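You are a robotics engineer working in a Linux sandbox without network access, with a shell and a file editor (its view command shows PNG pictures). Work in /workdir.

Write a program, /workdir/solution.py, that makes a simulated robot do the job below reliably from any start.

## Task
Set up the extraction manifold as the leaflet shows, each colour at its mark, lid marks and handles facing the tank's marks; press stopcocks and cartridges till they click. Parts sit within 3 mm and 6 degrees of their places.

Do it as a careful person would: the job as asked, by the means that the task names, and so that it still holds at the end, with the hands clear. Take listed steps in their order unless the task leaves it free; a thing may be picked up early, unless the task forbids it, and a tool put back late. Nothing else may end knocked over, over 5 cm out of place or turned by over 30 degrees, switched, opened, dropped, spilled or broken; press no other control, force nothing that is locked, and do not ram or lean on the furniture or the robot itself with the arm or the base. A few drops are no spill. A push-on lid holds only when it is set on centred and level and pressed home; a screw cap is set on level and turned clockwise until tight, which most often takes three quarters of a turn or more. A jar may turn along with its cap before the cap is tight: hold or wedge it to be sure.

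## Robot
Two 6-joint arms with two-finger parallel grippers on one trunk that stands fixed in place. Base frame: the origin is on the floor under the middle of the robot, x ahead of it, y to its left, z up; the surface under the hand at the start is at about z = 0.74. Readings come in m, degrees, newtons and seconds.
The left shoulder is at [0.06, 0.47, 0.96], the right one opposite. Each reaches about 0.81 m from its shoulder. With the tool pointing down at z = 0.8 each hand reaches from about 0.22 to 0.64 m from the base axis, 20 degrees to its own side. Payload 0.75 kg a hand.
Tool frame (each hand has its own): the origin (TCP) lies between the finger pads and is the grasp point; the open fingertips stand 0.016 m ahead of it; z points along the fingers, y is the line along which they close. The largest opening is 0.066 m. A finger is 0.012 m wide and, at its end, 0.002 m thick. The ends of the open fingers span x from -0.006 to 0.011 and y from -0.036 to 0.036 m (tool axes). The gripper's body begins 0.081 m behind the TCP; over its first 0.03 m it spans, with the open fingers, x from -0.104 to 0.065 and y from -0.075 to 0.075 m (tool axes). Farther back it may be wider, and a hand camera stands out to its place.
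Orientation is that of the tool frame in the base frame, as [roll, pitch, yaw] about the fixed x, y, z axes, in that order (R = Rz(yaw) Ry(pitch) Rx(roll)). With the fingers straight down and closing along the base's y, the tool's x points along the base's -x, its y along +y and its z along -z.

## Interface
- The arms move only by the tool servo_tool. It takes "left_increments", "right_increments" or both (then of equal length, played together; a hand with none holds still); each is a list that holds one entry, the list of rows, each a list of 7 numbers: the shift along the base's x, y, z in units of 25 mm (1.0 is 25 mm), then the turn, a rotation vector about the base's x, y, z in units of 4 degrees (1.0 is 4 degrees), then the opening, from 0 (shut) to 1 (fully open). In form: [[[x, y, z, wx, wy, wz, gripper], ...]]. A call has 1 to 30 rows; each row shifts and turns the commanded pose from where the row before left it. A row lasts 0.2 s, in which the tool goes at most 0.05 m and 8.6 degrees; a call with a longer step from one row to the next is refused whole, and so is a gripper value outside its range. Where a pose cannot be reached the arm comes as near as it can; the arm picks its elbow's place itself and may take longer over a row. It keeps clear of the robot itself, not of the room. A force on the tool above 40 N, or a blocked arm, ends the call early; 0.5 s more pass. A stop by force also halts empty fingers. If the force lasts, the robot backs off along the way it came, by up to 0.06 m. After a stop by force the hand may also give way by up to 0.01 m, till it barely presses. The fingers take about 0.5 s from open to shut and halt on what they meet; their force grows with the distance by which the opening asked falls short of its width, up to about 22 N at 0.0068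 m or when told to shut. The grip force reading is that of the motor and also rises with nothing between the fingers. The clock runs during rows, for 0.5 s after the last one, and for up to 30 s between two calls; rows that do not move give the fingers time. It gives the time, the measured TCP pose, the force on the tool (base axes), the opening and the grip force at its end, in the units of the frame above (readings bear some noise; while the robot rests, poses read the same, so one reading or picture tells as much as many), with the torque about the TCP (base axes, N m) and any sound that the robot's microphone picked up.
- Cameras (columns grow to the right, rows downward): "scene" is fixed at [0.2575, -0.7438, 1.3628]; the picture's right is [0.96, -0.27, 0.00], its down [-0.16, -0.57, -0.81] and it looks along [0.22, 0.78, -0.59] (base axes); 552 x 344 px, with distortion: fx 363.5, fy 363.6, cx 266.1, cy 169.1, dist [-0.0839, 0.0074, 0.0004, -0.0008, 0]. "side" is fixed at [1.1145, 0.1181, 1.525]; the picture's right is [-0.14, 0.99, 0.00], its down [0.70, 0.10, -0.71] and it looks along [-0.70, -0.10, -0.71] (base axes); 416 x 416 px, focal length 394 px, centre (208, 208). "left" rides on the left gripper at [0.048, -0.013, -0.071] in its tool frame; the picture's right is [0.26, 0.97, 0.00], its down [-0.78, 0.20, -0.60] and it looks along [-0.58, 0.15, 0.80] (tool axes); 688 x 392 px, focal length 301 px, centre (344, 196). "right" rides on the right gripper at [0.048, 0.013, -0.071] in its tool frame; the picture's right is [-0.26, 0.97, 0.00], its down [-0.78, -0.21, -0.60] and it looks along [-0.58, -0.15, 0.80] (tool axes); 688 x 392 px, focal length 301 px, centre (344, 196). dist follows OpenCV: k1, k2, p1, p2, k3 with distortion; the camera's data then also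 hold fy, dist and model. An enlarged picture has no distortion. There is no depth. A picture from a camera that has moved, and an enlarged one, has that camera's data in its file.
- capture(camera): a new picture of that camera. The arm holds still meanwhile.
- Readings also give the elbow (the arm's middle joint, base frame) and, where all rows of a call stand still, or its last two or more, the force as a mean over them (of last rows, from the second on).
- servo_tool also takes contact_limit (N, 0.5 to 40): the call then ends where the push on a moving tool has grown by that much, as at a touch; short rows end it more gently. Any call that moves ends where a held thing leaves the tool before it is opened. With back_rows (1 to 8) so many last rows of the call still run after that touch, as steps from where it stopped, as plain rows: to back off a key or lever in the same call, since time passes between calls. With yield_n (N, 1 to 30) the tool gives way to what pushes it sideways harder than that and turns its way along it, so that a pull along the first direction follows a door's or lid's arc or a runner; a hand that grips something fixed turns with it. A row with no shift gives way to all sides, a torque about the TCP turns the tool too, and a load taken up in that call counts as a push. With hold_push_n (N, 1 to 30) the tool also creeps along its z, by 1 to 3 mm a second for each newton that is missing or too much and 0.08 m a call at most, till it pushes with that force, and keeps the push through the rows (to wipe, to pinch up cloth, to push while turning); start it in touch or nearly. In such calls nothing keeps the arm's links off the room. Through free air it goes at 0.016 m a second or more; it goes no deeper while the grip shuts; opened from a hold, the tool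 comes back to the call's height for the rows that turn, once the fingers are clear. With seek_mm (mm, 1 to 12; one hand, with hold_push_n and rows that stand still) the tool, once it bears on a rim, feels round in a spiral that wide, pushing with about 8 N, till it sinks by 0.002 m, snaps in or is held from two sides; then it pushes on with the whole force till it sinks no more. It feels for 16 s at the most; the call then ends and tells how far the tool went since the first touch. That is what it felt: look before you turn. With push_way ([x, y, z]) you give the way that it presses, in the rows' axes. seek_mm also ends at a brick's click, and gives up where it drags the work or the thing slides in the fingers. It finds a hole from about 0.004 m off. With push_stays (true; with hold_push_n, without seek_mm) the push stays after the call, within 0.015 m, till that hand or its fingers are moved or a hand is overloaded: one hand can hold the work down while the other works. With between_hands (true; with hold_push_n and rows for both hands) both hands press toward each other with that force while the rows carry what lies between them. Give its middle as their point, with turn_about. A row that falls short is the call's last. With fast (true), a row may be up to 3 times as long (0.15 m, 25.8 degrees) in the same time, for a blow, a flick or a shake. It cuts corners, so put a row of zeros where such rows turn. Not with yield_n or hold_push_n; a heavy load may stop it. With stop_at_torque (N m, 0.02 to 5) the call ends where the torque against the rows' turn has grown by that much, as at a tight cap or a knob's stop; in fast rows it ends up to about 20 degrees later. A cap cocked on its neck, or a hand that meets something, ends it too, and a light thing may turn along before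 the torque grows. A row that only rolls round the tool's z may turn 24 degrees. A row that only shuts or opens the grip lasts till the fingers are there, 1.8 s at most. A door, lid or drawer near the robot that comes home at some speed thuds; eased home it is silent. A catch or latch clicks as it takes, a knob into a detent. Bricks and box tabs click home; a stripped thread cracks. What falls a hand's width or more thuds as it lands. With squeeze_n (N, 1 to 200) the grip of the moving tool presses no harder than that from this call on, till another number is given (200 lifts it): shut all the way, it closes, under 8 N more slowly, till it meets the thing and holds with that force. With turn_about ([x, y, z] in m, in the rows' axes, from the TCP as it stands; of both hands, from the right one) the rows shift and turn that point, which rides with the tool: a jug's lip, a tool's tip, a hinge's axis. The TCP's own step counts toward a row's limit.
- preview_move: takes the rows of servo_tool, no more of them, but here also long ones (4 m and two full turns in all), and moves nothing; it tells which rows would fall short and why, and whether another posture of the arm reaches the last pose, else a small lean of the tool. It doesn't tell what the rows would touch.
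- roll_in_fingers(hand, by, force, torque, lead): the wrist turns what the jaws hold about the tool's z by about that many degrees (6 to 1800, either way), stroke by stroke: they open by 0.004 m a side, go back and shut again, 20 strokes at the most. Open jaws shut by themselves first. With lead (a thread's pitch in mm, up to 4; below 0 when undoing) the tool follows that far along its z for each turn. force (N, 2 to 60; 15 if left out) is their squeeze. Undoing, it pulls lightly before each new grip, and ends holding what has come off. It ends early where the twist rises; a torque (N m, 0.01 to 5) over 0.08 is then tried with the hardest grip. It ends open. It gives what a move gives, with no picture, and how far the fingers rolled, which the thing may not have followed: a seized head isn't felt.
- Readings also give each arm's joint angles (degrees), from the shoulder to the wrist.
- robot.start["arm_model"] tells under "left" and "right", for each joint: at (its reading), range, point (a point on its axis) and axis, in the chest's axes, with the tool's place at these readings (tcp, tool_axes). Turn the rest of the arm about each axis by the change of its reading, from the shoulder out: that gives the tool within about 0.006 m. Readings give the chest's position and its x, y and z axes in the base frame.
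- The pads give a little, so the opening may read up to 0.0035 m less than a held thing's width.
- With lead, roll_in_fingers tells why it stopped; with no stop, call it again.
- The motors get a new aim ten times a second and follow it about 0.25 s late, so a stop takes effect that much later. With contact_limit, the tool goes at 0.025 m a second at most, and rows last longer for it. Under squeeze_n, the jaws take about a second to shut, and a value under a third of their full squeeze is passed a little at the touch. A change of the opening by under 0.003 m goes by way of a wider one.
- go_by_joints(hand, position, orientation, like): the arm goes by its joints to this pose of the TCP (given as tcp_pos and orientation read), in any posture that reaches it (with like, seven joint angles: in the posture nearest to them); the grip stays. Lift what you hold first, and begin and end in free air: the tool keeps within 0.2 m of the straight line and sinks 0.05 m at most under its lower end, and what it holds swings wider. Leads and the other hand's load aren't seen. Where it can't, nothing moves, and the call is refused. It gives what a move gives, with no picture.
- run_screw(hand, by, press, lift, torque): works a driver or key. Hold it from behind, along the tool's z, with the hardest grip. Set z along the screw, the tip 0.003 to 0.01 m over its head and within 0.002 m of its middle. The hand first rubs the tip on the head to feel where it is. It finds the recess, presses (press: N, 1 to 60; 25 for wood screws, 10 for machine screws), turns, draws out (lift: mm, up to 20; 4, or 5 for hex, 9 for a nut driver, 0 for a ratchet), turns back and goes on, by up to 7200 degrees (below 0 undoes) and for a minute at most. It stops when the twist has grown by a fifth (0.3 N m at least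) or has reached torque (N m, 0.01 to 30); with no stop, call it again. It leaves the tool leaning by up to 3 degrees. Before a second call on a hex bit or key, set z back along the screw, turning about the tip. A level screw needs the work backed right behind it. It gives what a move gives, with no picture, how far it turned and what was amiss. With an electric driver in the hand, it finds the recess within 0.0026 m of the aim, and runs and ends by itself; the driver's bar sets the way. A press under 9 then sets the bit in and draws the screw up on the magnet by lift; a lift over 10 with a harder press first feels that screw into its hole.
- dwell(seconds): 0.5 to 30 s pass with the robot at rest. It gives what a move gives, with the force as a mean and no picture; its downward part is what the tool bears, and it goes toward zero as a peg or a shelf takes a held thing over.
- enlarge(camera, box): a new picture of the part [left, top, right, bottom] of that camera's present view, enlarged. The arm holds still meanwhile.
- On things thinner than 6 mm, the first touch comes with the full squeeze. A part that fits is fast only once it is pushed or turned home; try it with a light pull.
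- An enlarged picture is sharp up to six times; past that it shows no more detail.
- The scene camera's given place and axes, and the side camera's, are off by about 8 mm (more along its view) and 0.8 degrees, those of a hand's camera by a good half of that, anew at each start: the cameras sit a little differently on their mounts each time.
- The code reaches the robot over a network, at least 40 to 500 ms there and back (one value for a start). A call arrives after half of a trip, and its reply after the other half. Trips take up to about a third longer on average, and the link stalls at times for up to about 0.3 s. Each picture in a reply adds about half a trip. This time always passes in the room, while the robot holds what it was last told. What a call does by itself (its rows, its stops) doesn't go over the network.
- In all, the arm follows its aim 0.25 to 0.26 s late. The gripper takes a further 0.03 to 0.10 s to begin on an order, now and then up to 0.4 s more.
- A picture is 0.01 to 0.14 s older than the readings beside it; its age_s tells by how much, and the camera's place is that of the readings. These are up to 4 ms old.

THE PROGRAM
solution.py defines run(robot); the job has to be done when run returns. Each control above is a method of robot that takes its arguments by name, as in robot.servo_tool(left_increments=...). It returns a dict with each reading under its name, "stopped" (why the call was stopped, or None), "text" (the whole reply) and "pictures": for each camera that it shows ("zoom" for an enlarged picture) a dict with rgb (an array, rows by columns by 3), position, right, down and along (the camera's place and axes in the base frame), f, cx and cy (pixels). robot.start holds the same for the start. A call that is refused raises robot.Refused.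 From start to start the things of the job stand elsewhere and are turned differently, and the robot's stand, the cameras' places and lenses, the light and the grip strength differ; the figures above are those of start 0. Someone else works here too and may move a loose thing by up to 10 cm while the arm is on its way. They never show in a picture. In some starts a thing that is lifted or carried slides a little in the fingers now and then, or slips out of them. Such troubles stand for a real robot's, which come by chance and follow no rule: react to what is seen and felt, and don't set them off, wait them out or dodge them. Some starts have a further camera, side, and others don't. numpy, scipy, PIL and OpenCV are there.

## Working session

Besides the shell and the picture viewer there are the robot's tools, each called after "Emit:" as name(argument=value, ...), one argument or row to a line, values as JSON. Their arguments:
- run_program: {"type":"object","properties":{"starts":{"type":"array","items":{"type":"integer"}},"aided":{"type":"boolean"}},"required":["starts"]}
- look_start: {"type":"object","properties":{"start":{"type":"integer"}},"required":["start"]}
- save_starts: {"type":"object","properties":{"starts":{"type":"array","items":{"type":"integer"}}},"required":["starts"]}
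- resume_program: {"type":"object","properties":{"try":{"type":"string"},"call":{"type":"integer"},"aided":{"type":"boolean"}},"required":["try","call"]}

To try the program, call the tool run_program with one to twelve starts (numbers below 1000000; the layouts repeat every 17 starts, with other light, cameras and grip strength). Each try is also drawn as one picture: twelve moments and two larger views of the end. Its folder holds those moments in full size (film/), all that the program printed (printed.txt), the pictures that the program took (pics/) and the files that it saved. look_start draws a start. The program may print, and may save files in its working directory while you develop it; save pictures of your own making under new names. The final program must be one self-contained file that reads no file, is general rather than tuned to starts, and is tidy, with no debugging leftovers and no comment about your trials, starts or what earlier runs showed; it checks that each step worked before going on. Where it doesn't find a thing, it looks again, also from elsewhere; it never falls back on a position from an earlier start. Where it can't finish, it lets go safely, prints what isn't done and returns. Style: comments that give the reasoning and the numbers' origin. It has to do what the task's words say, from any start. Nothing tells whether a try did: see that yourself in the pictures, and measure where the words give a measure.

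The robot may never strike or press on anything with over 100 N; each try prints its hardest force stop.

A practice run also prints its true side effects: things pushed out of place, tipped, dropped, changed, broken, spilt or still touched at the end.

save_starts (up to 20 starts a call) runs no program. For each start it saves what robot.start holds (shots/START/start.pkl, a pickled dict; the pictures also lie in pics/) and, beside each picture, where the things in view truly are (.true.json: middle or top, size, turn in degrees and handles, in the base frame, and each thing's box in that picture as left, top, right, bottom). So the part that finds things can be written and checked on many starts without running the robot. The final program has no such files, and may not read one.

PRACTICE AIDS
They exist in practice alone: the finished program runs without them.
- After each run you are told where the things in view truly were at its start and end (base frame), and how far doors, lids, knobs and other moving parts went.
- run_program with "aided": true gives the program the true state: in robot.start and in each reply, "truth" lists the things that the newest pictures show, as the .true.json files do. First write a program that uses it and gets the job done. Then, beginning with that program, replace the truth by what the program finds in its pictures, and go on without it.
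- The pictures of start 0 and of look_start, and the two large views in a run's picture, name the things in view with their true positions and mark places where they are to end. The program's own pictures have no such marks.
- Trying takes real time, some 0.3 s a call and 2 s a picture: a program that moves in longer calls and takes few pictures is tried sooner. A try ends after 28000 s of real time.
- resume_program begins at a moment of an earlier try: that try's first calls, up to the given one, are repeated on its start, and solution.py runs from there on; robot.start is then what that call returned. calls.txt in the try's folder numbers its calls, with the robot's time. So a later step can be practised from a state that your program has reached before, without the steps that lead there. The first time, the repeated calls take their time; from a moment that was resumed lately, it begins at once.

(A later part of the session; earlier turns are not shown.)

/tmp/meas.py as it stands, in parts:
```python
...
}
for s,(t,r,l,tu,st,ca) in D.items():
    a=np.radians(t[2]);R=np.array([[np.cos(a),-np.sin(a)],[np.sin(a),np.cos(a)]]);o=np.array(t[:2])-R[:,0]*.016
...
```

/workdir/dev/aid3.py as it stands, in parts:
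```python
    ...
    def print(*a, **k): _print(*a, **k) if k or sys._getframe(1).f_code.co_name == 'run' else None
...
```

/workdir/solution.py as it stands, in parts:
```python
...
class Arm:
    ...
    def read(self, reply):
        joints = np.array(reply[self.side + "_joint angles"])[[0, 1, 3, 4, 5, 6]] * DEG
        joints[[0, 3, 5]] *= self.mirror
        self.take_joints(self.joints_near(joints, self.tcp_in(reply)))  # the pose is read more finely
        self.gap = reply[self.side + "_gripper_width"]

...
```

Emit:
run_program(
  starts=[146,147,148,149,150,151,152],
)

```text
start 146: the program ran to its end; ended at 1413 s after 689 calls; force stops 0; side effects: none; picture: runs/033_start146/film.png
truly, at the start (base frame, m): glass manifold tank middle [0.361, 0.04, 0.795], turned -68.0 degrees; white tube rack middle [0.375, 0.35, 0.793], turned -90.0 degrees; manifold lid middle [0.457, 0.35, 0.768], turned -90.0 degrees; red collection tube middle [0.3, 0.324, 0.789], turned -90.0 degrees; yellow collection tube middle [0.3, 0.428, 0.789], turned -90.0 degrees; green collection tube middle [0.3, 0.272, 0.789], turned -90.0 degrees; blue collection tube middle [0.3, 0.376, 0.789], turned -90.0 degrees; red stopcock middle [0.52, -0.275, 0.75], turned 3.0 degrees; red extraction cartridge middle [0.304, -0.424, 0.749], turned -123.0 degrees; yellow stopcock middle [0.307, -0.194, 0.757], turned 112.0 degrees; yellow extraction cartridge middle [0.529, -0.399, 0.749], turned 18.0 degrees; green stopcock middle [0.371, -0.36, 0.757], turned 32.0 degrees; green extraction cartridge middle [0.359, -0.406, 0.749], turned 84.0 degrees; blue stopcock middle [0.283, -0.123, 0.747], turned 88.0 degrees; blue extraction cartridge middle [0.495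, 0.091, 0.749], turned 9.0 degrees; manifold cartridge board middle [0.375, -0.26, 0.759], turned -90.0 degrees
truly, at the end (base frame, m): glass manifold tank middle [0.361, 0.04, 0.795], turned -68.0 degrees; white tube rack middle [0.356, 0.055, 0.801], turned -69.0 degrees; manifold lid middle [0.355, 0.056, 0.848], turned -68.0 degrees; red collection tube middle [0.333, 0.11, 0.801], turned -54.0 degrees; yellow collection tube middle [0.349, 0.073, 0.801], turned -65.0 degrees; green collection tube middle [0.363, 0.036, 0.801], turned -39.0 degrees; blue collection tube middle [0.378, 0.0, 0.801], turned 175.0 degrees; red stopcock middle [0.329, 0.11, 0.877], turned -67.0 degrees; red extraction cartridge middle [0.332, 0.111, 0.921], turned 95.0 degrees; yellow stopcock middle [0.344, 0.073, 0.877], turned -66.0 degrees; yellow extraction cartridge middle [0.347, 0.074, 0.921], turned 87.0 degrees; green stopcock middle [0.359, 0.036, 0.877], turned -68.0 degrees; green extraction cartridge middle [0.363, 0.037, 0.921], turned 129.0 degrees; blue stopcock middle [0.374, -0.002, 0.877], turned -66.0 degrees; blue extraction cartridge middle [0.378, 0.0, 0.921], turned 96.0 degrees; manifold tube board middle [0.375, 0.35, 0.756], turned -90.0 degrees
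The manifold is set up.

start 147: the program ran to its end; ended at 1656 s after 809 calls; force stops 0; side effects: none; picture: runs/033_start147/film.png
truly, at the start (base frame, m): glass manifold tank middle [0.612, 0.096, 0.795], turned -84.0 degrees; white tube rack middle [0.525, 0.4, 0.793], turned -90.0 degrees; manifold lid middle [0.607, 0.4, 0.768], turned -90.0 degrees; red collection tube middle [0.45, 0.374, 0.789], turned -90.0 degrees; yellow collection tube middle [0.45, 0.478, 0.789], turned -90.0 degrees; green collection tube middle [0.45, 0.322, 0.789], turned -90.0 degrees; blue collection tube middle [0.45, 0.426, 0.789], turned -90.0 degrees; red stopcock middle [0.651, -0.206, 0.75], turned 115.0 degrees; red extraction cartridge middle [0.53, -0.272, 0.757], turned 150.0 degrees; yellow stopcock middle [0.433, -0.362, 0.75], turned 52.0 degrees; yellow extraction cartridge middle [0.396, -0.094, 0.749], turned -144.0 degrees; green stopcock middle [0.474, 0.144, 0.75], turned 11.0 degrees; green extraction cartridge middle [0.581, -0.348, 0.749], turned -66.0 degrees; blue stopcock middle [0.703, -0.26, 0.75], turned 91.0 degrees; blue extraction cartridge middle [0.644, -0.089, 0.749], turned -120.0 degrees; manifold tube board middle [0.525, 0.4, 0.756], turned -90.0 degrees
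truly, at the end (base frame, m): glass manifold tank middle [0.612, 0.096, 0.795], turned -84.0 degrees; white tube rack middle [0.61, 0.111, 0.801], turned -84.0 degrees; manifold lid middle [0.61, 0.113, 0.848], turned -84.0 degrees; red collection tube middle [0.604, 0.172, 0.801], turned -81.0 degrees; yellow collection tube middle [0.607, 0.132, 0.801], turned -126.0 degrees; green collection tube middle [0.612, 0.091, 0.801], turned -148.0 degrees; blue collection tube middle [0.617, 0.052, 0.801], turned 159.0 degrees; red stopcock middle [0.6, 0.172, 0.877], turned -84.0 degrees; red extraction cartridge middle [0.604, 0.172, 0.921], turned -166.0 degrees; yellow stopcock middle [0.604, 0.132, 0.877], turned -83.0 degrees; yellow extraction cartridge middle [0.608, 0.133, 0.921], turned 38.0 degrees; green stopcock middle [0.609, 0.092, 0.877], turned -85.0 degrees; green extraction cartridge middle [0.612, 0.093, 0.921], turned 85.0 degrees; blue stopcock middle [0.613, 0.053, 0.877], turned -82.0 degrees; blue extraction cartridge middle [0.616, 0.054, 0.921], turned 123.0 degrees; manifold tube board middle [0.525, 0.4, 0.756], turned -90.0 degrees
The manifold is set up.

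start 148: the program ran to its end; ended at 1567 s after 808 calls; force stops 0; side effects: none; picture: runs/033_start148/film.png
truly, at the start (base frame, m): glass manifold tank middle [0.465, 0.041, 0.795], turned 107.0 degrees; white tube rack middle [0.416, 0.383, 0.793], turned 97.0 degrees; manifold lid middle [0.507, 0.35, 0.768], turned -90.0 degrees; red collection tube middle [0.35, 0.324, 0.789], turned -90.0 degrees; yellow collection tube middle [0.35, 0.428, 0.789], turned -90.0 degrees; green collection tube middle [0.35, 0.272, 0.789], turned -90.0 degrees; blue collection tube middle [0.35, 0.376, 0.789], turned -90.0 degrees; red stopcock middle [0.322, -0.309, 0.747], turned 122.0 degrees; red extraction cartridge middle [0.559, -0.351, 0.749], turned 23.0 degrees; yellow stopcock middle [0.281, 0.064, 0.75], turned -174.0 degrees; yellow extraction cartridge middle [0.383, -0.404, 0.749], turned 55.0 degrees; green stopcock middle [0.427, -0.254, 0.757], turned 31.0 degrees; green extraction cartridge middle [0.34, -0.035, 0.749], turned 77.0 degrees; blue stopcock middle [0.321, -0.209, 0.747], turned 10.0 degrees; blue extraction cartridge middle [0.321, -0.378, 0.749], turned 7.0 degrees; manifold tube board middle [0.425, 0.35, 0.756], turned -90.0 degrees
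truly, at the end (base frame, m): glass manifold tank middle [0.465, 0.041, 0.795], turned 107.0 degrees; white tube rack middle [0.47, 0.024, 0.801], turned 107.0 degrees; manifold lid middle [0.469, 0.024, 0.848], turned 107.0 degrees; red collection tube middle [0.488, -0.034, 0.801], turned -55.0 degrees; yellow collection tube middle [0.475, 0.005, 0.801], turned -119.0 degrees; green collection tube middle [0.463, 0.043, 0.801], turned -61.0 degrees; blue collection tube middle [0.452, 0.081, 0.801], turned -67.0 degrees; red stopcock middle [0.49, -0.032, 0.877], turned 109.0 degrees; red extraction cartridge middle [0.486, -0.033, 0.921], turned 140.0 degrees; yellow stopcock middle [0.478, 0.006, 0.877], turned 108.0 degrees; yellow extraction cartridge middle [0.475, 0.005, 0.921], turned 76.0 degrees; green stopcock middle [0.467, 0.045, 0.877], turned 109.0 degrees; green extraction cartridge middle [0.463, 0.043, 0.921], turned 94.0 degrees; blue stopcock middle [0.455, 0.083, 0.877], turned 106.0 degrees; blue extraction cartridge middle [0.452, 0.081, 0.921], turned 48.0 degrees; manifold tube board middle [0.425, 0.35, 0.756], turned -90.0 degrees
rack: the rack is not where it was thought to be
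yellow stopcock: the left arm does not reach
The manifold is set up.

start 149: the program ran to its end; ended at 1449 s after 827 calls; force stops 0; side effects: none; picture: runs/033_start149/film.png
truly, at the start (base frame, m): glass manifold tank middle [0.43, 0.049, 0.795], turned 167.0 degrees; white tube rack middle [0.49, 0.398, 0.793], turned -90.0 degrees; manifold lid middle [0.557, 0.35, 0.768], turned -90.0 degrees; red collection tube middle [0.4, 0.324, 0.789], turned -90.0 degrees; yellow collection tube middle [0.4, 0.428, 0.789], turned -90.0 degrees; green collection tube middle [0.4, 0.272, 0.789], turned -90.0 degrees; blue collection tube middle [0.4, 0.376, 0.789], turned -90.0 degrees; red stopcock middle [0.402, -0.267, 0.757], turned 113.0 degrees; red extraction cartridge middle [0.361, -0.236, 0.751], turned -92.0 degrees; yellow stopcock middle [0.493, -0.412, 0.75], turned -172.0 degrees; yellow extraction cartridge middle [0.51, -0.384, 0.749], turned 84.0 degrees; green stopcock middle [0.469, -0.257, 0.757], turned -32.0 degrees; green extraction cartridge middle [0.501, -0.107, 0.749], turned 25.0 degrees; blue stopcock middle [0.638, -0.136, 0.75], turned 71.0 degrees; blue extraction cartridge middle [0.597, -0.324, 0.749], turned 94.0 degrees; manifold cartridge board middle [0.475, -0.26, 0.759], turned -90.0 degrees
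truly, at the end (base frame, m): glass manifold tank middle [0.43, 0.049, 0.795], turned 167.0 degrees; white tube rack middle [0.446, 0.045, 0.801], turned 166.0 degrees; manifold lid middle [0.446, 0.044, 0.848], turned 167.0 degrees; red collection tube middle [0.504, 0.031, 0.801], turned -178.0 degrees; yellow collection tube middle [0.465, 0.04, 0.801], turned -179.0 degrees; green collection tube middle [0.426, 0.051, 0.801], turned -152.0 degrees; blue collection tube middle [0.387, 0.06, 0.801], turned -161.0 degrees; red stopcock middle [0.505, 0.034, 0.877], turned 167.0 degrees; red extraction cartridge middle [0.504, 0.03, 0.921], turned 152.0 degrees; yellow stopcock middle [0.466, 0.043, 0.877], turned 169.0 degrees; yellow extraction cartridge middle [0.465, 0.039, 0.921], turned 84.0 degrees; green stopcock middle [0.427, 0.052, 0.877], turned 167.0 degrees; green extraction cartridge middle [0.426, 0.048, 0.921], turned -106.0 degrees; blue stopcock middle [0.388, 0.061, 0.877], turned 165.0 degrees; blue extraction cartridge middle [0.387, 0.057, 0.921], turned 79.0 degrees; manifold tube board middle [0.475, 0.35, 0.756], turned -90.0 degrees
lid: the left arm does not reach
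green cartridge: the green cartridge is not where it was thought to be
The manifold is set up.

start 150: the program ran to its end; ended at 1513 s after 828 calls; force stops 0; side effects: none; picture: runs/033_start150/film.png
truly, at the start (base frame, m): glass manifold tank middle [0.555, -0.031, 0.795], turned -86.0 degrees; white tube rack middle [0.475, 0.3, 0.793], turned -90.0 degrees; manifold lid middle [0.336, 0.034, 0.76], turned 94.0 degrees; red collection tube middle [0.4, 0.274, 0.789], turned -90.0 degrees; yellow collection tube middle [0.4, 0.378, 0.789], turned -90.0 degrees; green collection tube middle [0.4, 0.222, 0.789], turned -90.0 degrees; blue collection tube middle [0.4, 0.326, 0.789], turned -90.0 degrees; red stopcock middle [0.402, -0.25, 0.757], turned -3.0 degrees; red extraction cartridge middle [0.367, -0.15, 0.749], turned 135.0 degrees; yellow stopcock middle [0.453, -0.071, 0.75], turned 76.0 degrees; yellow extraction cartridge middle [0.335, -0.239, 0.749], turned -1.0 degrees; green stopcock middle [0.577, -0.409, 0.75], turned -65.0 degrees; green extraction cartridge middle [0.431, -0.458, 0.749], turned 79.0 degrees; blue stopcock middle [0.388, 0.009, 0.75], turned -129.0 degrees; blue extraction cartridge middle [0.59, -0.343, 0.749], turned 178.0 degrees; manifold tube board middle [0.475, 0.3, 0.756], turned -90.0 degrees
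truly, at the end (base frame, m): glass manifold tank middle [0.555, -0.031, 0.795], turned -86.0 degrees; white tube rack middle [0.553, -0.015, 0.801], turned -86.0 degrees; manifold lid middle [0.554, -0.016, 0.848], turned -86.0 degrees; red collection tube middle [0.549, 0.045, 0.801], turned -116.0 degrees; yellow collection tube middle [0.551, 0.005, 0.801], turned 163.0 degrees; green collection tube middle [0.555, -0.035, 0.801], turned 2.0 degrees; blue collection tube middle [0.556, -0.076, 0.801], turned -163.0 degrees; red stopcock middle [0.546, 0.044, 0.877], turned -86.0 degrees; red extraction cartridge middle [0.55, 0.044, 0.921], turned 156.0 degrees; yellow stopcock middle [0.549, 0.004, 0.877], turned -85.0 degrees; yellow extraction cartridge middle [0.553, 0.004, 0.921], turned 132.0 degrees; green stopcock middle [0.551, -0.036, 0.877], turned -88.0 degrees; green extraction cartridge middle [0.555, -0.036, 0.921], turned -138.0 degrees; blue stopcock middle [0.554, -0.076, 0.877], turned -85.0 degrees; blue extraction cartridge middle [0.557, -0.075, 0.921], turned -180.0 degrees; manifold cartridge board middle [0.475, -0.31, 0.759], turned -90.0 degrees
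green stopcock: the left arm does not reach
The manifold is set up.

start 151: the program ran to its end; ended at 1757 s after 821 calls; force stops 0; side effects: none; picture: runs/033_start151/film.png
truly, at the start (base frame, m): glass manifold tank middle [0.573, -0.065, 0.795], turned 88.0 degrees; white tube rack middle [0.467, 0.262, 0.793], turned 87.0 degrees; manifold lid middle [0.557, 0.25, 0.768], turned -90.0 degrees; red collection tube middle [0.4, 0.224, 0.789], turned -90.0 degrees; yellow collection tube middle [0.4, 0.328, 0.789], turned -90.0 degrees; green collection tube middle [0.4, 0.172, 0.789], turned -90.0 degrees; blue collection tube middle [0.4, 0.276, 0.789], turned -90.0 degrees; red stopcock middle [0.571, -0.405, 0.757], turned 58.0 degrees; red extraction cartridge middle [0.455, -0.079, 0.749], turned 88.0 degrees; yellow stopcock middle [0.337, -0.226, 0.75], turned 171.0 degrees; yellow extraction cartridge middle [0.54, -0.457, 0.756], turned -161.0 degrees; green stopcock middle [0.665, -0.357, 0.75], turned 69.0 degrees; green extraction cartridge middle [0.376, -0.291, 0.749], turned -168.0 degrees; blue stopcock middle [0.39, -0.111, 0.75], turned -7.0 degrees; blue extraction cartridge middle [0.467, -0.494, 0.752], turned 136.0 degrees; manifold cartridge board middle [0.506, -0.357, 0.759], turned -85.0 degrees
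truly, at the end (base frame, m): glass manifold tank middle [0.573, -0.065, 0.795], turned 88.0 degrees; white tube rack middle [0.573, -0.08, 0.801], turned 87.0 degrees; manifold lid middle [0.571, -0.082, 0.848], turned 88.0 degrees; red collection tube middle [0.57, -0.14, 0.801], turned 73.0 degrees; yellow collection tube middle [0.572, -0.1, 0.801], turned -137.0 degrees; green collection tube middle [0.573, -0.061, 0.801], turned -154.0 degrees; blue collection tube middle [0.575, -0.021, 0.801], turned 166.0 degrees; red stopcock middle [0.572, -0.142, 0.877], turned 87.0 degrees; red extraction cartridge middle [0.569, -0.142, 0.921], turned 70.0 degrees; yellow stopcock middle [0.574, -0.102, 0.877], turned 88.0 degrees; yellow extraction cartridge middle [0.57, -0.102, 0.921], turned 97.0 degrees; green stopcock middle [0.576, -0.062, 0.877], turned 87.0 degrees; green extraction cartridge middle [0.572, -0.062, 0.921], turned -16.0 degrees; blue stopcock middle [0.577, -0.022, 0.877], turned 89.0 degrees; blue extraction cartridge middle [0.574, -0.022, 0.921], turned 114.0 degrees; manifold cartridge board middle [0.506, -0.357, 0.759], turned -85.0 degrees
rack: the right hand is blocked
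The manifold is set up.

start 152: the program ran to its end; ended at 1432 s after 740 calls; force stops 0; side effects: none; picture: runs/033_start152/film.png
truly, at the start (base frame, m): glass manifold tank middle [0.343, -0.01, 0.795], turned -101.0 degrees; white tube rack middle [0.425, 0.3, 0.793], turned -90.0 degrees; manifold lid middle [0.507, 0.3, 0.768], turned -90.0 degrees; red collection tube middle [0.35, 0.274, 0.789], turned -90.0 degrees; yellow collection tube middle [0.35, 0.378, 0.789], turned -90.0 degrees; green collection tube middle [0.35, 0.222, 0.789], turned -90.0 degrees; blue collection tube middle [0.35, 0.326, 0.789], turned -90.0 degrees; red stopcock middle [0.47, -0.425, 0.75], turned -180.0 degrees; red extraction cartridge middle [0.513, 0.06, 0.749], turned -104.0 degrees; yellow stopcock middle [0.539, -0.38, 0.75], turned -78.0 degrees; yellow extraction cartridge middle [0.517, -0.077, 0.749], turned -123.0 degrees; green stopcock middle [0.502, -0.18, 0.75], turned -94.0 degrees; green extraction cartridge middle [0.31, -0.368, 0.749], turned -151.0 degrees; blue stopcock middle [0.481, -0.471, 0.75], turned 125.0 degrees; blue extraction cartridge middle [0.341, -0.453, 0.749], turned 8.0 degrees; manifold cartridge board middle [0.425, -0.31, 0.759], turned -90.0 degrees
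truly, at the end (base frame, m): glass manifold tank middle [0.343, -0.01, 0.795], turned -101.0 degrees; white tube rack middle [0.346, 0.005, 0.801], turned -101.0 degrees; manifold lid middle [0.345, 0.006, 0.848], turned -101.0 degrees; red collection tube middle [0.358, 0.064, 0.801], turned -90.0 degrees; yellow collection tube middle [0.349, 0.026, 0.801], turned -99.0 degrees; green collection tube middle [0.343, -0.015, 0.801], turned -79.0 degrees; blue collection tube middle [0.335, -0.054, 0.801], turned -74.0 degrees; red stopcock middle [0.353, 0.066, 0.877], turned -102.0 degrees; red extraction cartridge middle [0.357, 0.065, 0.921], turned -62.0 degrees; yellow stopcock middle [0.345, 0.026, 0.877], turned -101.0 degrees; yellow extraction cartridge middle [0.349, 0.026, 0.921], turned -134.0 degrees; green stopcock middle [0.337, -0.013, 0.877], turned -103.0 degrees; green extraction cartridge middle [0.341, -0.013, 0.921], turned 116.0 degrees; blue stopcock middle [0.329, -0.052, 0.877], turned -101.0 degrees; blue extraction cartridge middle [0.333, -0.053, 0.921], turned 126.0 degrees; manifold cartridge board middle [0.425, -0.31, 0.759], turned -90.0 degrees
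The manifold is set up.
```

```bash
cd /workdir; python3 - <<'EOF'
src=open('/tmp/meas.py').read()
tail=src[src.index('for s,(t'):]
import numpy as np
D={
146:[(.361,.04,-68),(.356,.055,-69),(.355,.056,-68),[(.333,.11),(.349,.073),(.363,.036),(.378,0)],[(.329,.11,-67),(.344,.073,-66),(.359,.036,-68),(.374,-.002,-66)],[(.332,.111),(.347,.074),(.363,.037),(.378,0)]],
147:[(.612,.096,-84),(.61,.111,-84),(.61,.113,-84),[(.604,.172),(.607,.132),(.612,.091),(.617,.052)],[(.6,.172,-84),(.604,.132,-83),(.609,.092,-85),(.613,.053,-82)],[(.604,.172),(.608,.133),(.612,.093),(.616,.054)]],
148:[(.465,.041,107),(.47,.024,107),(.469,.024,107),[(.488,-.034),(.475,.005),(.463,.043),(.452,.081)],[(.49,-.032,109),(.478,.006,108),(.467,.045,109),(.455,.083,106)],[(.486,-.033),(.475,.005),(.463,.043),(.452,.081)]],
149:[(.43,.049,167),(.446,.045,166),(.446,.044,167),[(.504,.031),(.465,.04),(.426,.051),(.387,.06)],[(.505,.034,167),(.466,.043,169),(.427,.052,167),(.388,.061,165)],[(.504,.03),(.465,.039),(.426,.048),(.387,.057)]],
150:[(.555,-.031,-86),(.553,-.015,-86),(.554,-.016,-86),[(.549,.045),(.551,.005),(.555,-.035),(.556,-.076)],[(.546,.044,-86),(.549,.004,-85),(.551,-.036,-88),(.554,-.076,-85)],[(.55,.044),(.553,.004),(.555,-.036),(.557,-.075)]],
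151:[(.573,-.065,88),(.573,-.08,87),(.571,-.082,88),[(.57,-.14),(.572,-.1),(.573,-.061),(.575,-.021)],[(.572,-.142,87),(.574,-.102,88),(.576,-.062,87),(.577,-.022,89)],[(.569,-.142),(.57,-.102),(.572,-.062),(.574,-.022)]],
152:[(.343,-.01,-101),(.346,.005,-101),(.345,.006,-101),[(.358,.064),(.349,.026),(.343,-.015),(.335,-.054)],[(.353,.066,-102),(.345,.026,-101),(.337,-.013,-103),(.329,-.052,-101)],[(.357,.065),(.349,.026),(.341,-.013),(.333,-.053)]],
}
exec(tail)
# start 151 against the lid's own ports
t,r,l,tu,st,ca=D[151]
a=np.radians(l[2]);R=np.array([[np.cos(a),-np.sin(a)],[np.sin(a),np.cos(a)]]);o=np.array(l[:2])
print([round(float(np.linalg.norm((np.array(p[:2])-o)@R*1000-[x,0])),1) for p,x in zip(ca,[-60,-20,20,60])],[round(float(np.linalg.norm((np.array(p[:2])-o)@R*1000-[x,-3.6])),1) for p,x in zip(st,[-60,-20,20,60])])
EOF
cmp solution.py runs/033_start151/solution.py && echo same; grep -n "LID_\|TANK_" src/c_models.py | head -20; sed -n 95,108p src/j_parts.py
```

```text
146 rack 1.0 lid 1.2/0 tubes [0.7, 1.5, 0.6, 0.9] cocks [0.9, 1.0, 1.1, 0.2] [1, 2, 0, 2] cart [0.8, 0.8, 0.9, 0.9]
147 rack 1.0 lid 1.1/0 tubes [0.4, 1.3, 1.1, 0.5] cocks [0.9, 0.9, 0.4, 1.1] [0, 1, -1, 2] cart [0.4, 1.2, 1.1, 1.9]
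148 rack 1.7 lid 1.8/0 tubes [2.4, 1.7, 2.0, 2.1] cocks [1.5, 1.9, 0.9, 1.3] [2, 1, 2, -1] cart [1.8, 1.7, 2.0, 2.1]
149 rack 0.6 lid 1.5/0 tubes [0.9, 0.9, 1.1, 1.1] cocks [1.4, 1.4, 1.4, 1.4] [0, 2, 0, -2] cart [1.9, 1.9, 1.9, 1.9]
150 rack 0.9 lid 1.0/0 tubes [0.7, 1.5, 0.3, 2.3] cocks [0.6, 0.7, 1.0, 1.0] [0, 1, -2, 1] cart [0.9, 1.0, 1.0, 1.1]
151 rack 1.1 lid 1.8/0 tubes [1.0, 1.0, 0.1, 0.5] cocks [2.2, 1.6, 1.1, 1.4] [-1, 0, -1, 1] cart [1.7, 2.0, 1.5, 1.1]
152 rack 0.7 lid 1.1/0 tubes [0.8, 1.1, 1.3, 0.9] cocks [1.2, 1.3, 1.7, 2.1] [-1, 0, -2, 0] cart [0.6, 1.1, 1.5, 1.6]
[0.1, 0.3, 0.3, 0.9] [0.5, 0.2, 0.7, 0.3]
same
9:TANK_FLOOR, TANK_RIM = 16, 110
11:LID_UNDERSIDE, LID_TOP, PORT_TOP = 22.8, 32.8, 41.3
18:    glass = [box(PLAIN, span(236), span(5, side * 27.5), (8, TANK_RIM)) for side in (-1, 1)]
19:    glass += [box(PLAIN, span(5, side * 115.5), span(60), (8, TANK_RIM)) for side in (-1, 1)]
23:    return Shape(base + marks + gauge, glass, glazed=box(PLAIN, span(235), span(60), (8, TANK_RIM)))
34:    marks = [box(colour, span(21.5, x), span(10.3, -21), (LID_TOP, LID_TOP + 0.1)) for colour, x in SEATS.items()]
35:    ports = [Round(DARK, (LID_TOP, PORT_TOP), 5.9, at=(x, 0)) for x in SEATS.values()]
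36:    legs = [Round(DARK, (4, LID_UNDERSIDE), 3.9, at=at, rims=()) for at in itertools.product(span(216), span(40))]
37:    underneath = [box(PLAIN, xs, ys, (0, LID_UNDERSIDE))  # round the needles and each pair of legs
39:    return Shape([box(WHITE, span(235), span(59), (LID_UNDERSIDE, LID_TOP))] + marks + ports + legs, underneath)
class Lid(Part):
    lift, plunge = 70 * MM, 10 * MM  # its legs' ends are rounded

    def __init__(self, tank):
        # Best across its middle: held by a port, it droops by some degrees.
        shape, grasps = lid_shape(), [round_grasps(0, LID_TOP - 3, 60, range(0, 70, 10), around=(0, 180))]
        grasps += [round_grasps(x, PORT_TOP - 3.5, 11.5, range(0, 70, 10), 1.2, deep=1) for x in (-20, 20)]
        # Should it fall on its back or its side, it is taken from below or by an edge, and passed to the other hand.
        grasps += [round_grasps(x, LID_UNDERSIDE + 3, 60, range(120, 190, 10), around=(0, 180)) for x in (-20, 20)]
        grasps += edge_grasps((-12, 12), 15, LID_TOP - 5, 10, 1.0)
        super().__init__("lid", shape, Grasps.joined(grasps), tank, (0, TANK_RIM - LID_UNDERSIDE), (22,),
                         plate=shape.solids[0])
```

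View /workdir/runs/033_start151/film.png

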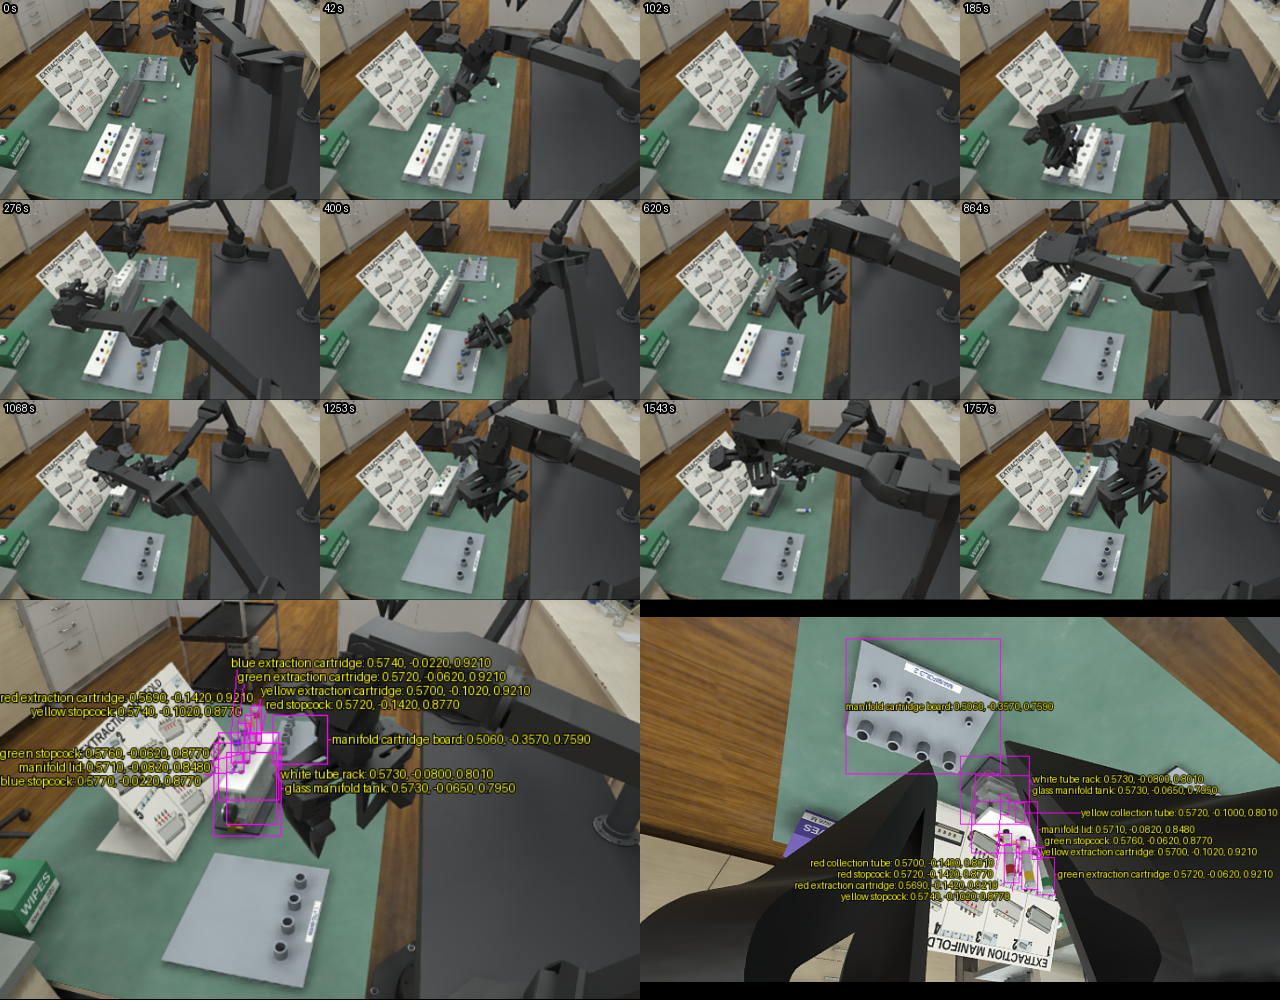

